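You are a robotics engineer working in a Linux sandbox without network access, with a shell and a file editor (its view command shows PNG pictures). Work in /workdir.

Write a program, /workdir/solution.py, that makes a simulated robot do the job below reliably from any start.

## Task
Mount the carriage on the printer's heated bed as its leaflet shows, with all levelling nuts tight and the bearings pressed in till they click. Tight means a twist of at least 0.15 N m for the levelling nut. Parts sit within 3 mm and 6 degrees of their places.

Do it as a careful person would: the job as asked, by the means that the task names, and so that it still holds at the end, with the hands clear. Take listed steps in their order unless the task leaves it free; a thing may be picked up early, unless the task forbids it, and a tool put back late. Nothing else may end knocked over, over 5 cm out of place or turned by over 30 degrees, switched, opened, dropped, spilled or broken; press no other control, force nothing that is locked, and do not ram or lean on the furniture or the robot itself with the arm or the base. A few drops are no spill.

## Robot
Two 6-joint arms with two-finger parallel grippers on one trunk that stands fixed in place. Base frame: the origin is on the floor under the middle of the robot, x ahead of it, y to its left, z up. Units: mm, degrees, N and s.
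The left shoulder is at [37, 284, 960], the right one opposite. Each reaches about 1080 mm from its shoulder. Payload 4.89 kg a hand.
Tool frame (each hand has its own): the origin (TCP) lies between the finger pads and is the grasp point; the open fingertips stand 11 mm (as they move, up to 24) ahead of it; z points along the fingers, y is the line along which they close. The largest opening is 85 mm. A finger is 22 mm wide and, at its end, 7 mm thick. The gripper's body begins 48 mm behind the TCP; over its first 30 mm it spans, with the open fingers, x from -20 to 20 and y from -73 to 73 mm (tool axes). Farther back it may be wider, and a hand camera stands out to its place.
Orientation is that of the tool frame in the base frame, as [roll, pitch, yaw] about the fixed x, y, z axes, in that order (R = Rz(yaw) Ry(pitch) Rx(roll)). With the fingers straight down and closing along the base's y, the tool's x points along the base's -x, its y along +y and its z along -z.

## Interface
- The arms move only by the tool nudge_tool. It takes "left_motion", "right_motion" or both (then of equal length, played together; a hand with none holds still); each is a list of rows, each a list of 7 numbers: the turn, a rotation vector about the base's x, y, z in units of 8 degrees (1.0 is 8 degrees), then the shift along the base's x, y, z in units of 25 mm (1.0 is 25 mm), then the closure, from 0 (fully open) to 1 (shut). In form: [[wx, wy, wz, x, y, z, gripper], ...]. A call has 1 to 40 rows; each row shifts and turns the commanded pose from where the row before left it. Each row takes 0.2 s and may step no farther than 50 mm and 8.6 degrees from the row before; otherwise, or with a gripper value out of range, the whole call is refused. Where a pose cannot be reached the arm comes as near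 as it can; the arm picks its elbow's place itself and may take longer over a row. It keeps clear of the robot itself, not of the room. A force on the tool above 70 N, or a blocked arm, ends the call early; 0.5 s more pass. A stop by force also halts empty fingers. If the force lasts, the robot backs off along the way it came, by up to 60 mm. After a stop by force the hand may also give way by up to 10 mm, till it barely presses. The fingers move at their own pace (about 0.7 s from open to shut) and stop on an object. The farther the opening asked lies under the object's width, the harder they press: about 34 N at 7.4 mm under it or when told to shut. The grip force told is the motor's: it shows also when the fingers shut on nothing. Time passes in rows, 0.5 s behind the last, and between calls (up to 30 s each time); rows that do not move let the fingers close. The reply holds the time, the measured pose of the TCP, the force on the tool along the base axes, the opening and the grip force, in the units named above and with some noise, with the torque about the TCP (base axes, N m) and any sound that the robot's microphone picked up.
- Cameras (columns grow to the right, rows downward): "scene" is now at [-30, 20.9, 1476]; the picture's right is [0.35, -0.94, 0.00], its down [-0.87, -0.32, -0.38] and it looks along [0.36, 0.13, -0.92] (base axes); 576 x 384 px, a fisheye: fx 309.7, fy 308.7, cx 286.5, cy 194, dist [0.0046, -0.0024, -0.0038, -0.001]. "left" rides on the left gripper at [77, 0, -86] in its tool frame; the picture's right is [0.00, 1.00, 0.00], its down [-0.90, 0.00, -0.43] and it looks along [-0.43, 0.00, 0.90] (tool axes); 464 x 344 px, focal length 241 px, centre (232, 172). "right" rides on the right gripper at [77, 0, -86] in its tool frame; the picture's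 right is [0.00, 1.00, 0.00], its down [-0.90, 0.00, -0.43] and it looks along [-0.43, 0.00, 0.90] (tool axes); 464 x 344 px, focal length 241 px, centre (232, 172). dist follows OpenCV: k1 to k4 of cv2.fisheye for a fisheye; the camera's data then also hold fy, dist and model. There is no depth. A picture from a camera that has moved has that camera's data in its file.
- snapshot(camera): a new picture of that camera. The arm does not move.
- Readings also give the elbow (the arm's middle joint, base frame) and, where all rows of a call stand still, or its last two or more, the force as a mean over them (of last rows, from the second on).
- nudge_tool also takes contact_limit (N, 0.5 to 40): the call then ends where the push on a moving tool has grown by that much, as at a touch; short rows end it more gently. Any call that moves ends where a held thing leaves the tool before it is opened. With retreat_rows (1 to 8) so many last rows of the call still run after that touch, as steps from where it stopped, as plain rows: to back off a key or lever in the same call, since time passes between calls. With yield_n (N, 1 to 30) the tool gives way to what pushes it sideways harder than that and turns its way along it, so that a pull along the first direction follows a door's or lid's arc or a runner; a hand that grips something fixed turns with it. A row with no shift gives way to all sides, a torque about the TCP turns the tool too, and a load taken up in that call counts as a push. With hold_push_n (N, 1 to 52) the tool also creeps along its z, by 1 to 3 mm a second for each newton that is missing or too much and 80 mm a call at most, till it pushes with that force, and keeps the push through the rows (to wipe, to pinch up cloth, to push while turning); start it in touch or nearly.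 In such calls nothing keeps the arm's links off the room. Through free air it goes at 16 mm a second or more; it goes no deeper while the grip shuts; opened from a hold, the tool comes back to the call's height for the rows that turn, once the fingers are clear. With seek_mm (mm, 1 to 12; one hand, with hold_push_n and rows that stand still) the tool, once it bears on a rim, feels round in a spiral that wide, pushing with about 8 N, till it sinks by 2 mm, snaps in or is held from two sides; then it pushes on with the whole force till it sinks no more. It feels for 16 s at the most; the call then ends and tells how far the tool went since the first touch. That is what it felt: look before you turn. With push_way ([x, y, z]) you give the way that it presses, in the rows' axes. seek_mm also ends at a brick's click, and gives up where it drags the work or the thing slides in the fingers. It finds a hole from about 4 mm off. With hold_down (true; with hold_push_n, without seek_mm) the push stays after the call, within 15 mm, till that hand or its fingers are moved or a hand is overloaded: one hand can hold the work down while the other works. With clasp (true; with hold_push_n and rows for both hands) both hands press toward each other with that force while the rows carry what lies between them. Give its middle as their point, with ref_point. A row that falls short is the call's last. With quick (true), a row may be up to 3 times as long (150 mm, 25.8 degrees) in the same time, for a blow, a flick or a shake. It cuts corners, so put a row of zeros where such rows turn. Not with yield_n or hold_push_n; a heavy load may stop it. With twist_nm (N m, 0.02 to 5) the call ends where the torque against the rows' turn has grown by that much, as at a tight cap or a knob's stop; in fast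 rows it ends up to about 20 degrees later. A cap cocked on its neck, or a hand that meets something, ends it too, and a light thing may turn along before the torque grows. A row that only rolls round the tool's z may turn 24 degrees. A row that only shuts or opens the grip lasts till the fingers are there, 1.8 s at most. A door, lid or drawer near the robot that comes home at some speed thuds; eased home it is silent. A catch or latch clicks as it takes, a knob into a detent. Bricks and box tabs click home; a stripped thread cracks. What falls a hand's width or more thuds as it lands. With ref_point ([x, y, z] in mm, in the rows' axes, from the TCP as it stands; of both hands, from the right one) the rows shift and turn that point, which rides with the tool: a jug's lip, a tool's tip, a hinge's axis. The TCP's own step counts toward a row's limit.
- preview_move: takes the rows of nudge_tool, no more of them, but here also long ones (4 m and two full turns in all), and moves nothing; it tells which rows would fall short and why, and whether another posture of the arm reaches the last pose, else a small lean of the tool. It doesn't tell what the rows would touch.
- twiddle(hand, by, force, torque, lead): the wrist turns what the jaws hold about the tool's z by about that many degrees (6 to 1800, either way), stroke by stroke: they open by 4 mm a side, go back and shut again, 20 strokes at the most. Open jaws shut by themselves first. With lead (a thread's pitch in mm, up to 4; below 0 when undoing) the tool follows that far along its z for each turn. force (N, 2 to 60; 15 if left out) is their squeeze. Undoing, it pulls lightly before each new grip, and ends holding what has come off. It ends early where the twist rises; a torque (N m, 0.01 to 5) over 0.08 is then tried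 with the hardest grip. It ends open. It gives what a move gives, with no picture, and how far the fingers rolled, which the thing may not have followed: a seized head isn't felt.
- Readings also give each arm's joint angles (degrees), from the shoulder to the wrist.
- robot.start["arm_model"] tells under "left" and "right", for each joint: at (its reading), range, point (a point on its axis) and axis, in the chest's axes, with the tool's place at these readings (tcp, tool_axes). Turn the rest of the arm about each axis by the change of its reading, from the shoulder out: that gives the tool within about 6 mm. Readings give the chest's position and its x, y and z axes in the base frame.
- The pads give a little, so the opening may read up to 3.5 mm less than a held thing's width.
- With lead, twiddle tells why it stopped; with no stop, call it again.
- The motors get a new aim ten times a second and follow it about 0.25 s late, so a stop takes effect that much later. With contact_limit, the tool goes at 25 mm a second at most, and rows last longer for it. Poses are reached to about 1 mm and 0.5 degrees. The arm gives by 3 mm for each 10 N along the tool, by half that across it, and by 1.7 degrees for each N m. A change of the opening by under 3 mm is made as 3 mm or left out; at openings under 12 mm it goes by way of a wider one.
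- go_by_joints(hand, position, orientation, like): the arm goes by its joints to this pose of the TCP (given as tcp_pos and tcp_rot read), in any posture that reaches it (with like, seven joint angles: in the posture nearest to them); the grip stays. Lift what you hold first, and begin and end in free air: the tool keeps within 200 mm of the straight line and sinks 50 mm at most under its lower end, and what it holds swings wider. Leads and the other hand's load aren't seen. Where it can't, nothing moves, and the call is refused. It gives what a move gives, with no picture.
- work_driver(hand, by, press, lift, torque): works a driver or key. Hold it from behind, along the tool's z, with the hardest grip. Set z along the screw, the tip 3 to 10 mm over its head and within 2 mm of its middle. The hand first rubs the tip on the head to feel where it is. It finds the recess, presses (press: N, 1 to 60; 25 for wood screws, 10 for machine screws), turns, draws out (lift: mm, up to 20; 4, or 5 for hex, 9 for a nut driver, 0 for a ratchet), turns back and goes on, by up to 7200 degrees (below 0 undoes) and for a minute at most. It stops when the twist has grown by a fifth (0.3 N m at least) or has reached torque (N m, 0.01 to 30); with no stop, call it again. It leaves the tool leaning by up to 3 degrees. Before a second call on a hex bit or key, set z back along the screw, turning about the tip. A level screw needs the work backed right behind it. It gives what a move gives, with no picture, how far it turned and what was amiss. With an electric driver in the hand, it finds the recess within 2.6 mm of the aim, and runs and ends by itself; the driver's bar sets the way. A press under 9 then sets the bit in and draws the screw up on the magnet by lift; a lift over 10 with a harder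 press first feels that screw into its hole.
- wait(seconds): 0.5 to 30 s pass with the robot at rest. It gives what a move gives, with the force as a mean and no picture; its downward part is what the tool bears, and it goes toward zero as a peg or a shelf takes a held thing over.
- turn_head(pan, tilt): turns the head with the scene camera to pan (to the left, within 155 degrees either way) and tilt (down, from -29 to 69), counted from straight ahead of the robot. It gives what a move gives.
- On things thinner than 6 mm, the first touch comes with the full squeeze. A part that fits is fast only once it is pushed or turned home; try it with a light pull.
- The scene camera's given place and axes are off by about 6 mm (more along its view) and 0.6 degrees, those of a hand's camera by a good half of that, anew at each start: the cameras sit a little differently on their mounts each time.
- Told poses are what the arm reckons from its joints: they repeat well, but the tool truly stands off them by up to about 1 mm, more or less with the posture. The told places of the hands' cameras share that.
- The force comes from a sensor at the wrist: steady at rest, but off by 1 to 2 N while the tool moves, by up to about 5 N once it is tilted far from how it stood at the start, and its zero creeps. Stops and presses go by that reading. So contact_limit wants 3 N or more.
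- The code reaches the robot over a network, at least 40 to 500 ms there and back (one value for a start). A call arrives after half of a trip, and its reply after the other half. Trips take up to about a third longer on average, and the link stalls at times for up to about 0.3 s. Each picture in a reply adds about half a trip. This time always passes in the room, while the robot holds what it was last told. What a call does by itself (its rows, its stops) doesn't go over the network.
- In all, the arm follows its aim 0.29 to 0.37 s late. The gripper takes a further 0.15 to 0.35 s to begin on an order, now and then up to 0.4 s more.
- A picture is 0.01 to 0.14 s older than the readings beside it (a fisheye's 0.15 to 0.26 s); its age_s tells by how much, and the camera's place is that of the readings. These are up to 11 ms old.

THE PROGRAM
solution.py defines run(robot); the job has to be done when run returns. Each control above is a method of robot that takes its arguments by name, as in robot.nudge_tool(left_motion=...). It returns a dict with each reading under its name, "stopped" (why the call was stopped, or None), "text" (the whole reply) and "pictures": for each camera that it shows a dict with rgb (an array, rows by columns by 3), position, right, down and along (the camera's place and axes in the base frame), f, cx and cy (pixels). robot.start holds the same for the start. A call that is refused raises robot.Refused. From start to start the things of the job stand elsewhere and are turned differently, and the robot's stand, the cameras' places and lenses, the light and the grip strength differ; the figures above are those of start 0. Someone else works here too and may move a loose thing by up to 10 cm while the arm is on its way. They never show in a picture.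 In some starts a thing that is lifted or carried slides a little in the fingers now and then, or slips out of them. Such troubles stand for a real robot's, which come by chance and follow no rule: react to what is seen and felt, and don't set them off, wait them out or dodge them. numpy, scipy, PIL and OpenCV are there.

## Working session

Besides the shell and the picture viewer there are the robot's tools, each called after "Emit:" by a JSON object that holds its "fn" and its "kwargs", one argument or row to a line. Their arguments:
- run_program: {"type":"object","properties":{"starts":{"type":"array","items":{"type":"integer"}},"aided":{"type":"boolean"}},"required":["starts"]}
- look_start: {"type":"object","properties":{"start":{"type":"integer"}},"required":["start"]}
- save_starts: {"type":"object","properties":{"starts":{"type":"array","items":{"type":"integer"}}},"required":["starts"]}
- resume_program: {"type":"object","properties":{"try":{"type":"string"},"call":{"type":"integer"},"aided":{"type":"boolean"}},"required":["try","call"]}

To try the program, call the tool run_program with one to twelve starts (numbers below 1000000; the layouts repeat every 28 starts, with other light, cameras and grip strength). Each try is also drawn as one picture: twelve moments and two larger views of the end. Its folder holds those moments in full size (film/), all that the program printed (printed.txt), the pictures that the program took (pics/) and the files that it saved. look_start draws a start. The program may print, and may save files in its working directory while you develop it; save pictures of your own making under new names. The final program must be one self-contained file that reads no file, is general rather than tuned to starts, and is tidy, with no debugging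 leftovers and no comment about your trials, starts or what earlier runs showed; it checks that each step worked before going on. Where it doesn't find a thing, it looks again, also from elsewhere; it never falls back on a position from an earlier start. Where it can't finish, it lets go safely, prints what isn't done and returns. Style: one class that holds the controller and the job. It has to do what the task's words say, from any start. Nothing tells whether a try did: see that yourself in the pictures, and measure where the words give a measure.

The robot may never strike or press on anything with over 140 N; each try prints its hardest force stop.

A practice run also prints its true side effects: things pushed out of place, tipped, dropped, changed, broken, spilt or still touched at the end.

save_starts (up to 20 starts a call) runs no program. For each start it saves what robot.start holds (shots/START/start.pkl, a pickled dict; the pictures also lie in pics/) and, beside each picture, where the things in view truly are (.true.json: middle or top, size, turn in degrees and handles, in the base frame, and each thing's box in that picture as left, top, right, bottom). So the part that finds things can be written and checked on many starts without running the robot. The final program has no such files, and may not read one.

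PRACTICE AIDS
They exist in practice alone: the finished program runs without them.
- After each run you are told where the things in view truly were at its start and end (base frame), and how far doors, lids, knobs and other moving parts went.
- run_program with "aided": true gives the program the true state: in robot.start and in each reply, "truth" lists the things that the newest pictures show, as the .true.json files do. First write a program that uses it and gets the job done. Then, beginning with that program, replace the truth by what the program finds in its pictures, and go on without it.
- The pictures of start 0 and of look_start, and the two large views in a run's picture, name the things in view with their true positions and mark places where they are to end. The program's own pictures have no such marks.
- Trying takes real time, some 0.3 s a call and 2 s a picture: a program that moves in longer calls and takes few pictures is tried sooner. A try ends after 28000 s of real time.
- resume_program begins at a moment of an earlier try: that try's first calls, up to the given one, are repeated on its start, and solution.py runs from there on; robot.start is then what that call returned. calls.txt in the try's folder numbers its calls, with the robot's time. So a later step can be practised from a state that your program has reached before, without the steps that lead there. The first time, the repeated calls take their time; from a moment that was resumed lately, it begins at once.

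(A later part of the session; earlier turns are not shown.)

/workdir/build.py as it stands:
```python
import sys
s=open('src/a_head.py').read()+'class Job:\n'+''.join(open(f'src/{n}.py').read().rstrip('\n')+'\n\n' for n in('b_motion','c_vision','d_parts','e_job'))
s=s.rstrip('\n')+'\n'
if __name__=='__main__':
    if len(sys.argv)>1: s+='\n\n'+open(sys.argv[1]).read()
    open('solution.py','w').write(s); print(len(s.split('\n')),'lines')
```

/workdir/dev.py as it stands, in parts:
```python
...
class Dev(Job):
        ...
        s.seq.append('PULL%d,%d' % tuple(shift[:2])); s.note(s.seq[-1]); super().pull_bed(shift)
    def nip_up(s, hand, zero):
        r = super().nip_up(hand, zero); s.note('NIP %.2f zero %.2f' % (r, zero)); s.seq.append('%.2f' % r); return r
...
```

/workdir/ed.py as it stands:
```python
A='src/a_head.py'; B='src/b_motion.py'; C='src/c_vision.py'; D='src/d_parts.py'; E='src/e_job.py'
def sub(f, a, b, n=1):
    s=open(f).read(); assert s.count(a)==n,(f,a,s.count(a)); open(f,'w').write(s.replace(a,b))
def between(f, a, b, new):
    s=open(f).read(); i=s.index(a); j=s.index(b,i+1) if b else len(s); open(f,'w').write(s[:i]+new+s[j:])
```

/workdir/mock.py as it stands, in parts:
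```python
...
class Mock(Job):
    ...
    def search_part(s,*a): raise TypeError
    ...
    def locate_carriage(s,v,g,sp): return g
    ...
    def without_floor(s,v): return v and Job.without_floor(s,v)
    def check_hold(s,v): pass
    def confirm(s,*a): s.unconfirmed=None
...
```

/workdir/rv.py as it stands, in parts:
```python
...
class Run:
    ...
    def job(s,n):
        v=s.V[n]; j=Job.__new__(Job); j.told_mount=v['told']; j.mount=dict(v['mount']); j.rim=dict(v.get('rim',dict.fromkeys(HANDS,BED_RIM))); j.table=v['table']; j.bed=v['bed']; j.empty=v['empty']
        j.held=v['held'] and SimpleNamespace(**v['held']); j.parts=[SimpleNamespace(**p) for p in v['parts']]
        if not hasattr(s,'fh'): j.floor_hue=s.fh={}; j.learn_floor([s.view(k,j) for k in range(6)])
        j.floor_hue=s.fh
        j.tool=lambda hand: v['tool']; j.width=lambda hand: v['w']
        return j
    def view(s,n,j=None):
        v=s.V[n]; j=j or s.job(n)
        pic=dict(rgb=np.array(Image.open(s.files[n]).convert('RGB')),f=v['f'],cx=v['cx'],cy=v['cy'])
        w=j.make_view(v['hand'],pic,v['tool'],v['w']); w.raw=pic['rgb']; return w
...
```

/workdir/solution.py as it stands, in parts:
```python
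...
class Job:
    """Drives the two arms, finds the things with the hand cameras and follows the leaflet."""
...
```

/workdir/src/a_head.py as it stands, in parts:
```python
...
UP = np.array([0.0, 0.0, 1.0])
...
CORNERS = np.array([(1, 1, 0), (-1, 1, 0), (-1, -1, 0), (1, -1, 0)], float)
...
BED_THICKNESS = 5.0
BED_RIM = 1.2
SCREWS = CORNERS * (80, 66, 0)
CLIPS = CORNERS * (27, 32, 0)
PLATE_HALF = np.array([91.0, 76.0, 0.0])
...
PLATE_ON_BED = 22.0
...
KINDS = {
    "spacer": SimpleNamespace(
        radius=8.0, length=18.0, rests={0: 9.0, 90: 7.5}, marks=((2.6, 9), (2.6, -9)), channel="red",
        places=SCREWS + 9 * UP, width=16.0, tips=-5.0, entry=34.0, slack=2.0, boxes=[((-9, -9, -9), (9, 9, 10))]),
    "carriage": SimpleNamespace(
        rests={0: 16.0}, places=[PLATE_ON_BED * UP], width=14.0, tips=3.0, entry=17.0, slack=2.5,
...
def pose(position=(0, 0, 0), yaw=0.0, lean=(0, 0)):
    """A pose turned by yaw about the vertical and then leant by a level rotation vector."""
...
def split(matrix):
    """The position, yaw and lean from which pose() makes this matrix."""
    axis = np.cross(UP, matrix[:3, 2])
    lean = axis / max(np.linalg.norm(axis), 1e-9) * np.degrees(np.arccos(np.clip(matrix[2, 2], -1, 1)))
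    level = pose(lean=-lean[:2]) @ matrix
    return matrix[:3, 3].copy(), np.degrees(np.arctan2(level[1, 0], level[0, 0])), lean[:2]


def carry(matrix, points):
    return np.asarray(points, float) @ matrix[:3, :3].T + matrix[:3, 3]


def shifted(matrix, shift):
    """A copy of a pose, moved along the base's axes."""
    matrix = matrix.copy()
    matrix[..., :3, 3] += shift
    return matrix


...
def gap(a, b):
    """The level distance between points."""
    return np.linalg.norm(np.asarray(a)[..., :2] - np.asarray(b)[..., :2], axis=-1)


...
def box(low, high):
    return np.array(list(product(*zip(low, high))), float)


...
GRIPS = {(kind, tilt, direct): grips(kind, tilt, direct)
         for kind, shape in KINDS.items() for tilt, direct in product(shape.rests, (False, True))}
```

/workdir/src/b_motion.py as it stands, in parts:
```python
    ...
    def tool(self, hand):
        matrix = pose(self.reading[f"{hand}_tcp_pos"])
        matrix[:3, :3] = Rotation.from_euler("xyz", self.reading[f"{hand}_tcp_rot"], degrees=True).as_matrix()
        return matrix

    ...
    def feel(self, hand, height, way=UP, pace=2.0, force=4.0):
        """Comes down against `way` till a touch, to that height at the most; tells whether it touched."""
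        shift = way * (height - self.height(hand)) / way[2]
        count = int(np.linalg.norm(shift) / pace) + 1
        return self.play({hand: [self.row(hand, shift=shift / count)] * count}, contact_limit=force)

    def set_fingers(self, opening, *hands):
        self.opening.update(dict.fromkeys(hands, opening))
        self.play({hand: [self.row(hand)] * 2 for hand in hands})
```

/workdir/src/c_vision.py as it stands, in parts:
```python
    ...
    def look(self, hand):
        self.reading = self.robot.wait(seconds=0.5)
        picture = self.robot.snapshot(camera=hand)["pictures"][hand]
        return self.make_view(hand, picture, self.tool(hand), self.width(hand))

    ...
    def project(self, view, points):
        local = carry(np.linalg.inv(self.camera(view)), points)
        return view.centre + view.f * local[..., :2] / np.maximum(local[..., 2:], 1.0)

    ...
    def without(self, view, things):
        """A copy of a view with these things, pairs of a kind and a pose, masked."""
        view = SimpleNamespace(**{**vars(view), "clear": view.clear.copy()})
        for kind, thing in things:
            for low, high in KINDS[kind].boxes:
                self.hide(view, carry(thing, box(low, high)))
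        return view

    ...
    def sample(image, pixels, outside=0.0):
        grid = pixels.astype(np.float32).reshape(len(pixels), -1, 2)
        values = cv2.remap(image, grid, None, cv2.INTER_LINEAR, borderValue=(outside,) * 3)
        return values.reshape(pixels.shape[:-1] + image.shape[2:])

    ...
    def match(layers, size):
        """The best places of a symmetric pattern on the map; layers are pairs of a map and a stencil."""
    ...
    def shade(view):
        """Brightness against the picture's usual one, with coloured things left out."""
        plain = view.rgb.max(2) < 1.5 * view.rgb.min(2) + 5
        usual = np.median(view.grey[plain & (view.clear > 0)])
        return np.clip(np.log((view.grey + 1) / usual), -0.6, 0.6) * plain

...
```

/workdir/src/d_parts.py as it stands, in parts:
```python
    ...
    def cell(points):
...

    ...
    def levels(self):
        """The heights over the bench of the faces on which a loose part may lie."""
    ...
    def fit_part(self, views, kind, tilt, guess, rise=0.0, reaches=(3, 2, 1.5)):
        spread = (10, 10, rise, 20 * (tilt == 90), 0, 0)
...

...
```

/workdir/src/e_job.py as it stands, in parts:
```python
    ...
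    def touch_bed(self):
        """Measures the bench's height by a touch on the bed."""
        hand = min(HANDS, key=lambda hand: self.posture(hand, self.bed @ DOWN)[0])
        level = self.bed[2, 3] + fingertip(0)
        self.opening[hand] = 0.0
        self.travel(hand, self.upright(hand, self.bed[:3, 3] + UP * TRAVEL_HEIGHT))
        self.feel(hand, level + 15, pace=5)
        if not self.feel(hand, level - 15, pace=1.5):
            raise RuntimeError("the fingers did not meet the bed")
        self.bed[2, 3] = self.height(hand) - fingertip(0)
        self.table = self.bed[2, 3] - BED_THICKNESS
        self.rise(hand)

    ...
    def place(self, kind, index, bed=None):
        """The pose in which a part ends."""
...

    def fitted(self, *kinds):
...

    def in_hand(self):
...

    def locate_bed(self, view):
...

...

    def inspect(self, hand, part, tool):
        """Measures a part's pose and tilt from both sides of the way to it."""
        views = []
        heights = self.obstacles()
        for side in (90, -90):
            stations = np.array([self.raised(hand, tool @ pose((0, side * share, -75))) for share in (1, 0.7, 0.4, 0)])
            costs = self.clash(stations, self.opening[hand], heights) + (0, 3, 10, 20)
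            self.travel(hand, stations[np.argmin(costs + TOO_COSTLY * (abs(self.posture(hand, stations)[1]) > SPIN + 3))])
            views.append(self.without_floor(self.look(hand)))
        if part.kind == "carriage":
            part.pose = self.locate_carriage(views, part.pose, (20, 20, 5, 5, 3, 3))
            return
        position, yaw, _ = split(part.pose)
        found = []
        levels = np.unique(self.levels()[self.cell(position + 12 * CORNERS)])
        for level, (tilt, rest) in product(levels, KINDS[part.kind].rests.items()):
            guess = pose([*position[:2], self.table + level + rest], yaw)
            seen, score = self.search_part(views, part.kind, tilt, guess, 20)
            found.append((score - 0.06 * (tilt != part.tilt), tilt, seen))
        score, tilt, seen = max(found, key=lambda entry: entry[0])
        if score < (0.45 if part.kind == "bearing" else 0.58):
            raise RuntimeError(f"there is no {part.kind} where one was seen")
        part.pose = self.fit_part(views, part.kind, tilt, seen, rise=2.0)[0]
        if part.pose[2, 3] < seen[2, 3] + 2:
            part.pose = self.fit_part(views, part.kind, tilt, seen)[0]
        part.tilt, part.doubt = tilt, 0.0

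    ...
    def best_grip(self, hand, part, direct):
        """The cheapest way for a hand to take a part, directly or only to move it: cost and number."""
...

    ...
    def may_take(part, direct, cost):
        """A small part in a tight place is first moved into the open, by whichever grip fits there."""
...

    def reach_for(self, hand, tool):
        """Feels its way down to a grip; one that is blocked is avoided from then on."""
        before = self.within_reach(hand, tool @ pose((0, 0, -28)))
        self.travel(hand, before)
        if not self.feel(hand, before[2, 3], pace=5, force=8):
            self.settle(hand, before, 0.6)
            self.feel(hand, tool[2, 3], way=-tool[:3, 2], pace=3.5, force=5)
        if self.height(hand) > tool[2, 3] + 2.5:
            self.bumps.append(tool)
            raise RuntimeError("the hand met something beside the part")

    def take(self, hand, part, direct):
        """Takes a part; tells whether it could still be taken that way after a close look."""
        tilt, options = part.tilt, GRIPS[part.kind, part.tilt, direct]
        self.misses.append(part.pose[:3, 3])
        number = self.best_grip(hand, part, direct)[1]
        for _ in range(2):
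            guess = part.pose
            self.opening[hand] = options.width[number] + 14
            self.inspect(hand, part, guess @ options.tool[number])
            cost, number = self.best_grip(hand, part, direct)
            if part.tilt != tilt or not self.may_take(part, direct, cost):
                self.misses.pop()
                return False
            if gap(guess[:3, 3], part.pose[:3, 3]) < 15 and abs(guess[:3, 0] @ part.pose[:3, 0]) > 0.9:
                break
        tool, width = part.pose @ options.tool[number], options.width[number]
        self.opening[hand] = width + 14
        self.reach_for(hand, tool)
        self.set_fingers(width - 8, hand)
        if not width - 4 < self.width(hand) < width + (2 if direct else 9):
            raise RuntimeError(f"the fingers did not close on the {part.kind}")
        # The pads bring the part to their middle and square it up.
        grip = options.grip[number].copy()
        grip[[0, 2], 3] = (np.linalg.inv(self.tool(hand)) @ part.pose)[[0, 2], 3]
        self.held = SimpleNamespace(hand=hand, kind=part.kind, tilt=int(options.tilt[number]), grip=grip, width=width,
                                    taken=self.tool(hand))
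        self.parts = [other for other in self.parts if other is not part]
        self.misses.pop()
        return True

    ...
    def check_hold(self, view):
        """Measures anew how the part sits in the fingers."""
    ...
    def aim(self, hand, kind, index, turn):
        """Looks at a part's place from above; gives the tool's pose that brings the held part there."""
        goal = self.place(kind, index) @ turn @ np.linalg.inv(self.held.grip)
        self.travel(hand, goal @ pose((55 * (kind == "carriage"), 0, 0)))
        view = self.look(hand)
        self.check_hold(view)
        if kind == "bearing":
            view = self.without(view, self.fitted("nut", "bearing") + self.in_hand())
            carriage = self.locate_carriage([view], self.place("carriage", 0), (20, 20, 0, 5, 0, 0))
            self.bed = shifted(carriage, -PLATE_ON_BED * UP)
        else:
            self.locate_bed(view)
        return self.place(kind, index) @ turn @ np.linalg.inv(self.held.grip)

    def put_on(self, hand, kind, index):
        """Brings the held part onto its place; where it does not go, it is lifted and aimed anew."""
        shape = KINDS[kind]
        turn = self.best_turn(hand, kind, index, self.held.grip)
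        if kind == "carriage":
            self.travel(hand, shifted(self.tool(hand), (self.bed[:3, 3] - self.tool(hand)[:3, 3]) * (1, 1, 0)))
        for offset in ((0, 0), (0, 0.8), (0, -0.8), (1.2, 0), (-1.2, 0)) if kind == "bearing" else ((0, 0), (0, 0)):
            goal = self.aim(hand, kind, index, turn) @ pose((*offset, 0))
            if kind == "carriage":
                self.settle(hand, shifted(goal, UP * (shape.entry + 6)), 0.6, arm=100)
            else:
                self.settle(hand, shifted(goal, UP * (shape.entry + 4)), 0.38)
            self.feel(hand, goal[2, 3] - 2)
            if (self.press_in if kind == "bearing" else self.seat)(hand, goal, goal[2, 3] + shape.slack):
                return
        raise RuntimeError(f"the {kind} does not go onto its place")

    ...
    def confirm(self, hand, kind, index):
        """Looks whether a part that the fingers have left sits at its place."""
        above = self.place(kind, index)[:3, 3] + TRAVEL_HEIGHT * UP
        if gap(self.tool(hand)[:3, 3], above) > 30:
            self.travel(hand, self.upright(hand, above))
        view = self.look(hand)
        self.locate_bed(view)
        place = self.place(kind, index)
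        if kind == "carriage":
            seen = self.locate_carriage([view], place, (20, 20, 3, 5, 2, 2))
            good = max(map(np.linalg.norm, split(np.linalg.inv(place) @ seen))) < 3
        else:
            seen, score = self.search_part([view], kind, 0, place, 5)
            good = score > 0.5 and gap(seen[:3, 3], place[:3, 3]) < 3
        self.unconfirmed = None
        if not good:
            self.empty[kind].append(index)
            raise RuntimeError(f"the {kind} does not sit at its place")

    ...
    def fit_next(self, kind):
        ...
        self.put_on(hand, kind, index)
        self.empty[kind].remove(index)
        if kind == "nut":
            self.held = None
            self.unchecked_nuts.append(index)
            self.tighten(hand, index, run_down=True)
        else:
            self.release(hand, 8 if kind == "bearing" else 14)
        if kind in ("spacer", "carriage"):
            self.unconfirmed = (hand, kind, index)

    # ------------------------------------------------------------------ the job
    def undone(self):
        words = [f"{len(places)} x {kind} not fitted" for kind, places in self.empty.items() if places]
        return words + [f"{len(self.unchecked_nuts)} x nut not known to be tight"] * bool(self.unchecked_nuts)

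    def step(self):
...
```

View /workdir/v.png

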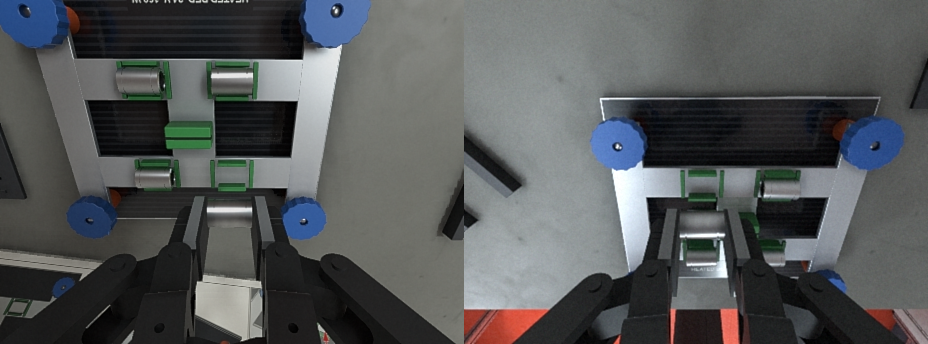

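```bash
cd /workdir && cat > t44.py <<'E'
from rv import *
F=[];E_=[]
for d in sorted(glob.glob('runs/029_*')+glob.glob('runs/026_*')):
    R=Run(d); ns=[n for n,v in enumerate(R.V) if v['tag'].startswith('aim') and v['held'] and v['held']['kind']=='bearing']
    for n in ns:
        j=R.job(n); v=R.view(n,j); w=j.without(v,j.fitted('nut','bearing')+j.in_hand()); v=j.without(v,j.in_hand())
        try: c=j.locate_carriage([w],j.place('carriage',0),(20,20,0,5,0,0))
        except RuntimeError: continue
        j.bed=shifted(c,-PLATE_ON_BED*UP)
        for i in range(4):
            pl=j.place('bearing',i)
            if not j.sample(v.clear,j.project(v,carry(pl,box((-8,-12,-7),(8,12,7))))).all(): continue
            pts=carry(pl,[(x,y,-7) for x in range(-4,5) for y in (-4,0,4)]); g=j.sample(v.steel,j.project(v,pts))
            _,share,_=j.fit_part([v],'bearing',90,pl,reaches=(2,1.5))
            (E_ if i in j.empty['bearing'] else F).append([np.ptp(g),share,gap(pl[:3,3],v.tool[:3,3])])
F=np.array(F);E_=np.array(E_)
for name,A in(('full',F),('empty',E_),('empty near',E_[E_[:,2]<15])): print(name,len(A),np.percentile(A[:,:2],[0,5,50,95,100],axis=0).T)
E
timeout 570 python3 t44.py
```

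```text
full 93 [[ 37.13  40.01  92.93 133.69 150.36]
 [  0.42   0.52   0.67   0.9    0.94]]
empty 159 [[ 1.23  6.8  11.34 22.66 41.32]
 [ 0.1   0.18  0.3   0.84  0.88]]
empty near 57 [[ 5.65  6.8  10.42 19.38 41.32]
 [ 0.57  0.64  0.72  0.86  0.88]]
```

```bash
cd /workdir && cat > t45.py <<'E'
from rv import *
import re
out=[]
for d in sys.argv[1:]:
    R=Run(d); n=None
    for l in open(R.dir+'/dev.txt'):
        m=re.match(r'\d+ LOOK (\d+) inspect',l)
        if m: n=int(m[1])
        m=re.match(r'\d+ INSPECTED bearing \[(.*?)\].*TILT 90',l)
        if not m: continue
        p=np.array(m[1].split(),float); j=R.job(n); vs=[R.view(n-1,j),R.view(n,j)]; r=[]
        for lv in (0,4.5):
            s,sc=j.search_part(vs,'bearing',90,pose([p[0],p[1],j.table+lv+7.5]),6)
            f,sh,h=j.fit_part(vs,'bearing',90,s,rise=2.0); r+=[sc,f[2,3]-j.table-7.5,sh]
        print(d[-3:],n,p[:2].round(),np.round(r,2),'%.2f'%(r[3]-r[0]))
E
(timeout 570 python3 t45.py runs/029_start1{29,30,31,32,33,34} runs/028_start104 > m1.txt & timeout 570 python3 t45.py runs/029_start1{35,36,37,38,39,40} runs/028_start110 > m2.txt; wait); cat m1.txt m2.txt | awk '{print $NF, $0}' | sort -g | cut -d' ' -f2- > m3.txt; wc -l m3.txt; head -2 m3.txt; tail -22 m3.txt
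```

```text
83 m3.txt
139 84 [ 772. -213.] [ 0.83 -0.92  0.7   0.41  5.28  0.31] -0.42
104 181 [ 943. -291.] [ 0.76 -1.07  0.71  0.36  3.09  0.26] -0.41
135 51 [872. -39.] [ 0.67 -1.11  0.63  0.49  4.46  0.31] -0.18
129 84 [964. -23.] [0.66 0.96 0.54 0.5  2.12 0.49] -0.16
129 79 [ 980. -174.] [ 0.69 -0.36  0.59  0.56  2.62  0.53] -0.13
133 59 [ 960. -149.] [ 0.59 -0.53  0.72  0.46  2.08  0.53] -0.13
139 76 [ 676. -169.] [ 0.65 -0.75  0.69  0.54  3.05  0.42] -0.11
133 54 [ 908. -186.] [ 0.64 -0.6   0.77  0.55  3.59  0.5 ] -0.09
104 160 [ 676. -333.] [ 0.66 -1.18  0.58  0.62  3.44  0.47] -0.03
137 66 [ 728. -268.] [0.5  0.86 0.41 0.49 3.15 0.39] -0.00
110 192 [ 925. -237.] [ 0.75 -0.46  0.53  0.79  4.15  0.62] 0.04
131 58 [893. -81.] [0.56 1.18 0.57 0.62 2.74 0.63] 0.06
132 78 [ 813. -257.] [0.7  0.94 0.54 0.78 5.12 0.69] 0.07
110 216 [ 926. -239.] [ 0.67 -0.63  0.49  0.76  3.27  0.66] 0.09
110 242 [ 929. -243.] [0.63 0.16 0.44 0.75 4.77 0.67] 0.11
104 210 [ 808. -262.] [ 0.74 -0.31  0.65  0.87  3.35  0.74] 0.12
110 169 [ 917. -233.] [ 0.66 -0.65  0.52  0.77  3.98  0.69] 0.12
104 191 [ 809. -261.] [0.69 0.74 0.52 0.84 3.95 0.82] 0.15
110 121 [ 911. -230.] [0.56 0.25 0.43 0.72 3.94 0.5 ] 0.16
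138 67 [ 909. -227.] [0.52 2.34 0.64 0.72 3.79 0.7 ] 0.20
138 69 [ 908. -232.] [0.69 2.88 0.94 0.91 3.38 0.95] 0.21
110 144 [ 914. -232.] [ 0.53 -0.47  0.47  0.76  4.75  0.74] 0.23
110 292 [ 928. -244.] [0.62 1.31 0.59 0.87 4.   0.69] 0.25
110 268 [ 932. -245.] [0.61 0.93 0.47 0.86 5.54 0.67] 0.26
```

```bash
cd /workdir && cp -r src src_029 && cat > e4.py <<'E'
from ed import *
sub(A,'''BED_RIM = 1.2
''','''BED_RIM = 1.2
RACK_HEIGHT = 4.5
''')
sub(E,'''        levels = np.unique(self.levels()[self.cell(position + 12 * CORNERS)])
        for level, (tilt, rest) in product(levels, KINDS[part.kind].rests.items()):
''','''        levels = list(np.unique(self.levels()[self.cell(position + 12 * CORNERS)]))
        rack = [RACK_HEIGHT] * (part.kind == "bearing" and levels == [0])
        for level, (tilt, rest) in product(levels + rack, KINDS[part.kind].rests.items()):
''')
sub(E,'''score - 0.06 * (tilt != part.tilt), tilt''','''score - 0.06 * (tilt != part.tilt) - 0.06 * (level in rack), tilt''')
sub(E,'''        self.feel(hand, level + 15, pace=5)
        if not self.feel(hand, level - 15, pace=1.5):''','''        self.feel(hand, level + 22, pace=5)
        if not self.feel(hand, level - 35, pace=1.5):''')
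between(E,'''        tilt, options = part.tilt, GRIPS''','''        # The pads bring''','''        tilt, options = part.tilt, GRIPS[part.kind, part.tilt, direct]
        number = self.best_grip(hand, part, direct)[1]
        for _ in range(2):
            guess = part.pose
            self.opening[hand] = options.width[number] + 14
            self.misses.append(guess[:3, 3])
            self.inspect(hand, part, guess @ options.tool[number])
            self.misses.pop()
            cost, number = self.best_grip(hand, part, direct)
            if part.tilt != tilt or not self.may_take(part, direct, cost):
                return False
            if gap(guess[:3, 3], part.pose[:3, 3]) < 15 and abs(guess[:3, 0] @ part.pose[:3, 0]) > 0.9:
                break
        tool, width = part.pose @ options.tool[number], options.width[number]
        self.opening[hand] = width + 14
        self.bumps.append(tool)
        self.reach_for(hand, tool)
        self.set_fingers(width - 8, hand)
        if not width - 4 < self.width(hand) < width + (2 if direct else 9):
            self.misses.append(part.pose[:3, 3])
            raise RuntimeError(f"the fingers did not close on the {part.kind}")
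        self.bumps.pop()
''')
sub(E,'''        self.parts = [other for other in self.parts if other is not part]
        self.misses.pop()
''','''        self.parts = [other for other in self.parts if other is not part]
''')
sub(E,'''            self.bumps.append(tool)
            raise RuntimeError("the hand met something beside''','''            raise RuntimeError("the hand met something beside''')
sub(E,'''        """Feels its way down to a grip; one that is blocked is avoided from then on."""''','''        """Feels its way down to a grip."""''')
sub(E,'''        """Takes a part; tells whether it could still be taken that way after a close look."""''','''        """Takes a part; tells whether it could still be taken that way after a close look.

        A place where nothing is found stays among the misses, a grip that fails among the bumps.
        """''')
between(E,'''        view = self.look(hand)
        self.check_hold(view)''','''    def put_on(''','''        view = self.look(hand)
        self.check_hold(view)
        (self.locate_clips if kind == "bearing" else self.locate_bed)(view)
        return self.place(kind, index) @ turn @ np.linalg.inv(self.held.grip)

''')
sub(E,'''    def inspect(self, hand, part, tool):''','''    def locate_clips(self, view):
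        """Measures the bed's pose anew by the carriage on it."""
        view = self.without(view, self.fitted("nut", "bearing") + self.in_hand())
        carriage = self.locate_carriage([view], self.place("carriage", 0), (20, 20, 0, 5, 0, 0))
        self.bed = shifted(carriage, -PLATE_ON_BED * UP)

    def inspect(self, hand, part, tool):''')
sub(E,'''        view = self.look(hand)
        self.locate_bed(view)
        place = self.place(kind, index)
''','''        view = self.look(hand)
        (self.locate_clips if kind == "bearing" else self.locate_bed)(view)
        place = self.place(kind, index)
''')
sub(E,'''        else:
            seen, score = self.search_part([view], kind, 0, place, 5)''','''        elif kind == "bearing":
            # An empty clip shows the even plate, a full one the bearing's light and shade.
            floor = carry(place, np.mgrid[-5:6, -4:5:4, -7:-6].reshape(3, -1).T)
            good = np.ptp(self.sample(view.steel, self.project(view, floor))) > 20
        else:
            seen, score = self.search_part([view], kind, 0, place, 5)''')
sub(E,'''        if kind in ("spacer", "carriage"):
            self.unconfirmed = (hand, kind, index)
''','''            self.unconfirmed = (hand, kind, index)
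''')
sub(E,'''        return words + [f"{len(self.unchecked_nuts)} x nut not known to be tight"] * bool(self.unchecked_nuts)
''','''        words += [f"{len(self.unchecked_nuts)} x nut not known to be tight"] * bool(self.unchecked_nuts)
        return words + ["the last part not seen at its place"] * bool(self.unconfirmed)
''')
E
python3 e4.py && grep -n "def fit_next" -A36 src/e_job.py | tail -18; grep -n "def confirm" -A26 src/e_job.py
```

```text
494-            self.put_aside(takers[index])
495-            return
496-        self.put_on(hand, kind, index)
497-        self.empty[kind].remove(index)
498-        if kind == "nut":
499-            self.held = None
500-            self.unchecked_nuts.append(index)
501-            self.tighten(hand, index, run_down=True)
502-        else:
503-            self.release(hand, 8 if kind == "bearing" else 14)
504-            self.unconfirmed = (hand, kind, index)
505-
506-    # ------------------------------------------------------------------ the job
507-
508-    def undone(self):
509-        words = [f"{len(places)} x {kind} not fitted" for kind, places in self.empty.items() if places]
510-        words += [f"{len(self.unchecked_nuts)} x nut not known to be tight"] * bool(self.unchecked_nuts)
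511-        return words + ["the last part not seen at its place"] * bool(self.unconfirmed)
391:    def confirm(self, hand, kind, index):
392-        """Looks whether a part that the fingers have left sits at its place."""
393-        above = self.place(kind, index)[:3, 3] + TRAVEL_HEIGHT * UP
394-        if gap(self.tool(hand)[:3, 3], above) > 30:
395-            self.travel(hand, self.upright(hand, above))
396-        view = self.look(hand)
397-        (self.locate_clips if kind == "bearing" else self.locate_bed)(view)
398-        place = self.place(kind, index)
399-        if kind == "carriage":
400-            seen = self.locate_carriage([view], place, (20, 20, 3, 5, 2, 2))
401-            good = max(map(np.linalg.norm, split(np.linalg.inv(place) @ seen))) < 3
402-        elif kind == "bearing":
403-            # An empty clip shows the even plate, a full one the bearing's light and shade.
404-            floor = carry(place, np.mgrid[-5:6, -4:5:4, -7:-6].reshape(3, -1).T)
405-            good = np.ptp(self.sample(view.steel, self.project(view, floor))) > 20
406-        else:
407-            seen, score = self.search_part([view], kind, 0, place, 5)
408-            good = score > 0.5 and gap(seen[:3, 3], place[:3, 3]) < 3
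409-        self.unconfirmed = None
410-        if not good:
411-            self.empty[kind].append(index)
412-            raise RuntimeError(f"the {kind} does not sit at its place")
413-
414-    def regrip_nut(self, hand, height, spin):
415-        """Lets go of the nut, rolls back to that spin and grips it again; gives the twist of the free hand."""
416-        self.opening[hand] = KINDS["nut"].width + 10
417-        roll = spin - self.posture(hand, self.tool(hand))[1]
```

```bash
cd /workdir && python3 - <<'E'
s=open('dev.py').read()
s=s.replace("    def nip_up(s","""    def confirm(s, hand, kind, index):
        s.last = None; super().confirm(hand, kind, index)
        if kind == 'bearing': s.seq.append('p%.0f' % np.ptp(s.last))
    def sample(s, image, pixels, outside=0.0):
        s.last = Job.sample(image, pixels, outside); return s.last
    def nip_up(s""")
open('dev.py','w').write(s)
E
sed -i 's/    def check_hold(s,v): pass/    def check_hold(s,v): pass\n    def locate_clips(s,v): pass/' mock.py; timeout 300 python3 mock.py 28 | tail -2; python3 build.py dev.py && python3 -c "import solution"
```

```text
The carriage is mounted.
0 [b e2 y-26 d0] PULL-12,-8 Rs Ls Ls Rs Lc Rn Rn~0 room48 Ln Rn Rn Lb Rb Rb Rb {'wrist': -267.0, 'stretch': 807.9, 'spin': 155.8, 'table': -0.8, 'leaflet': -21.6} t868 cpu31
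1540 lines
```

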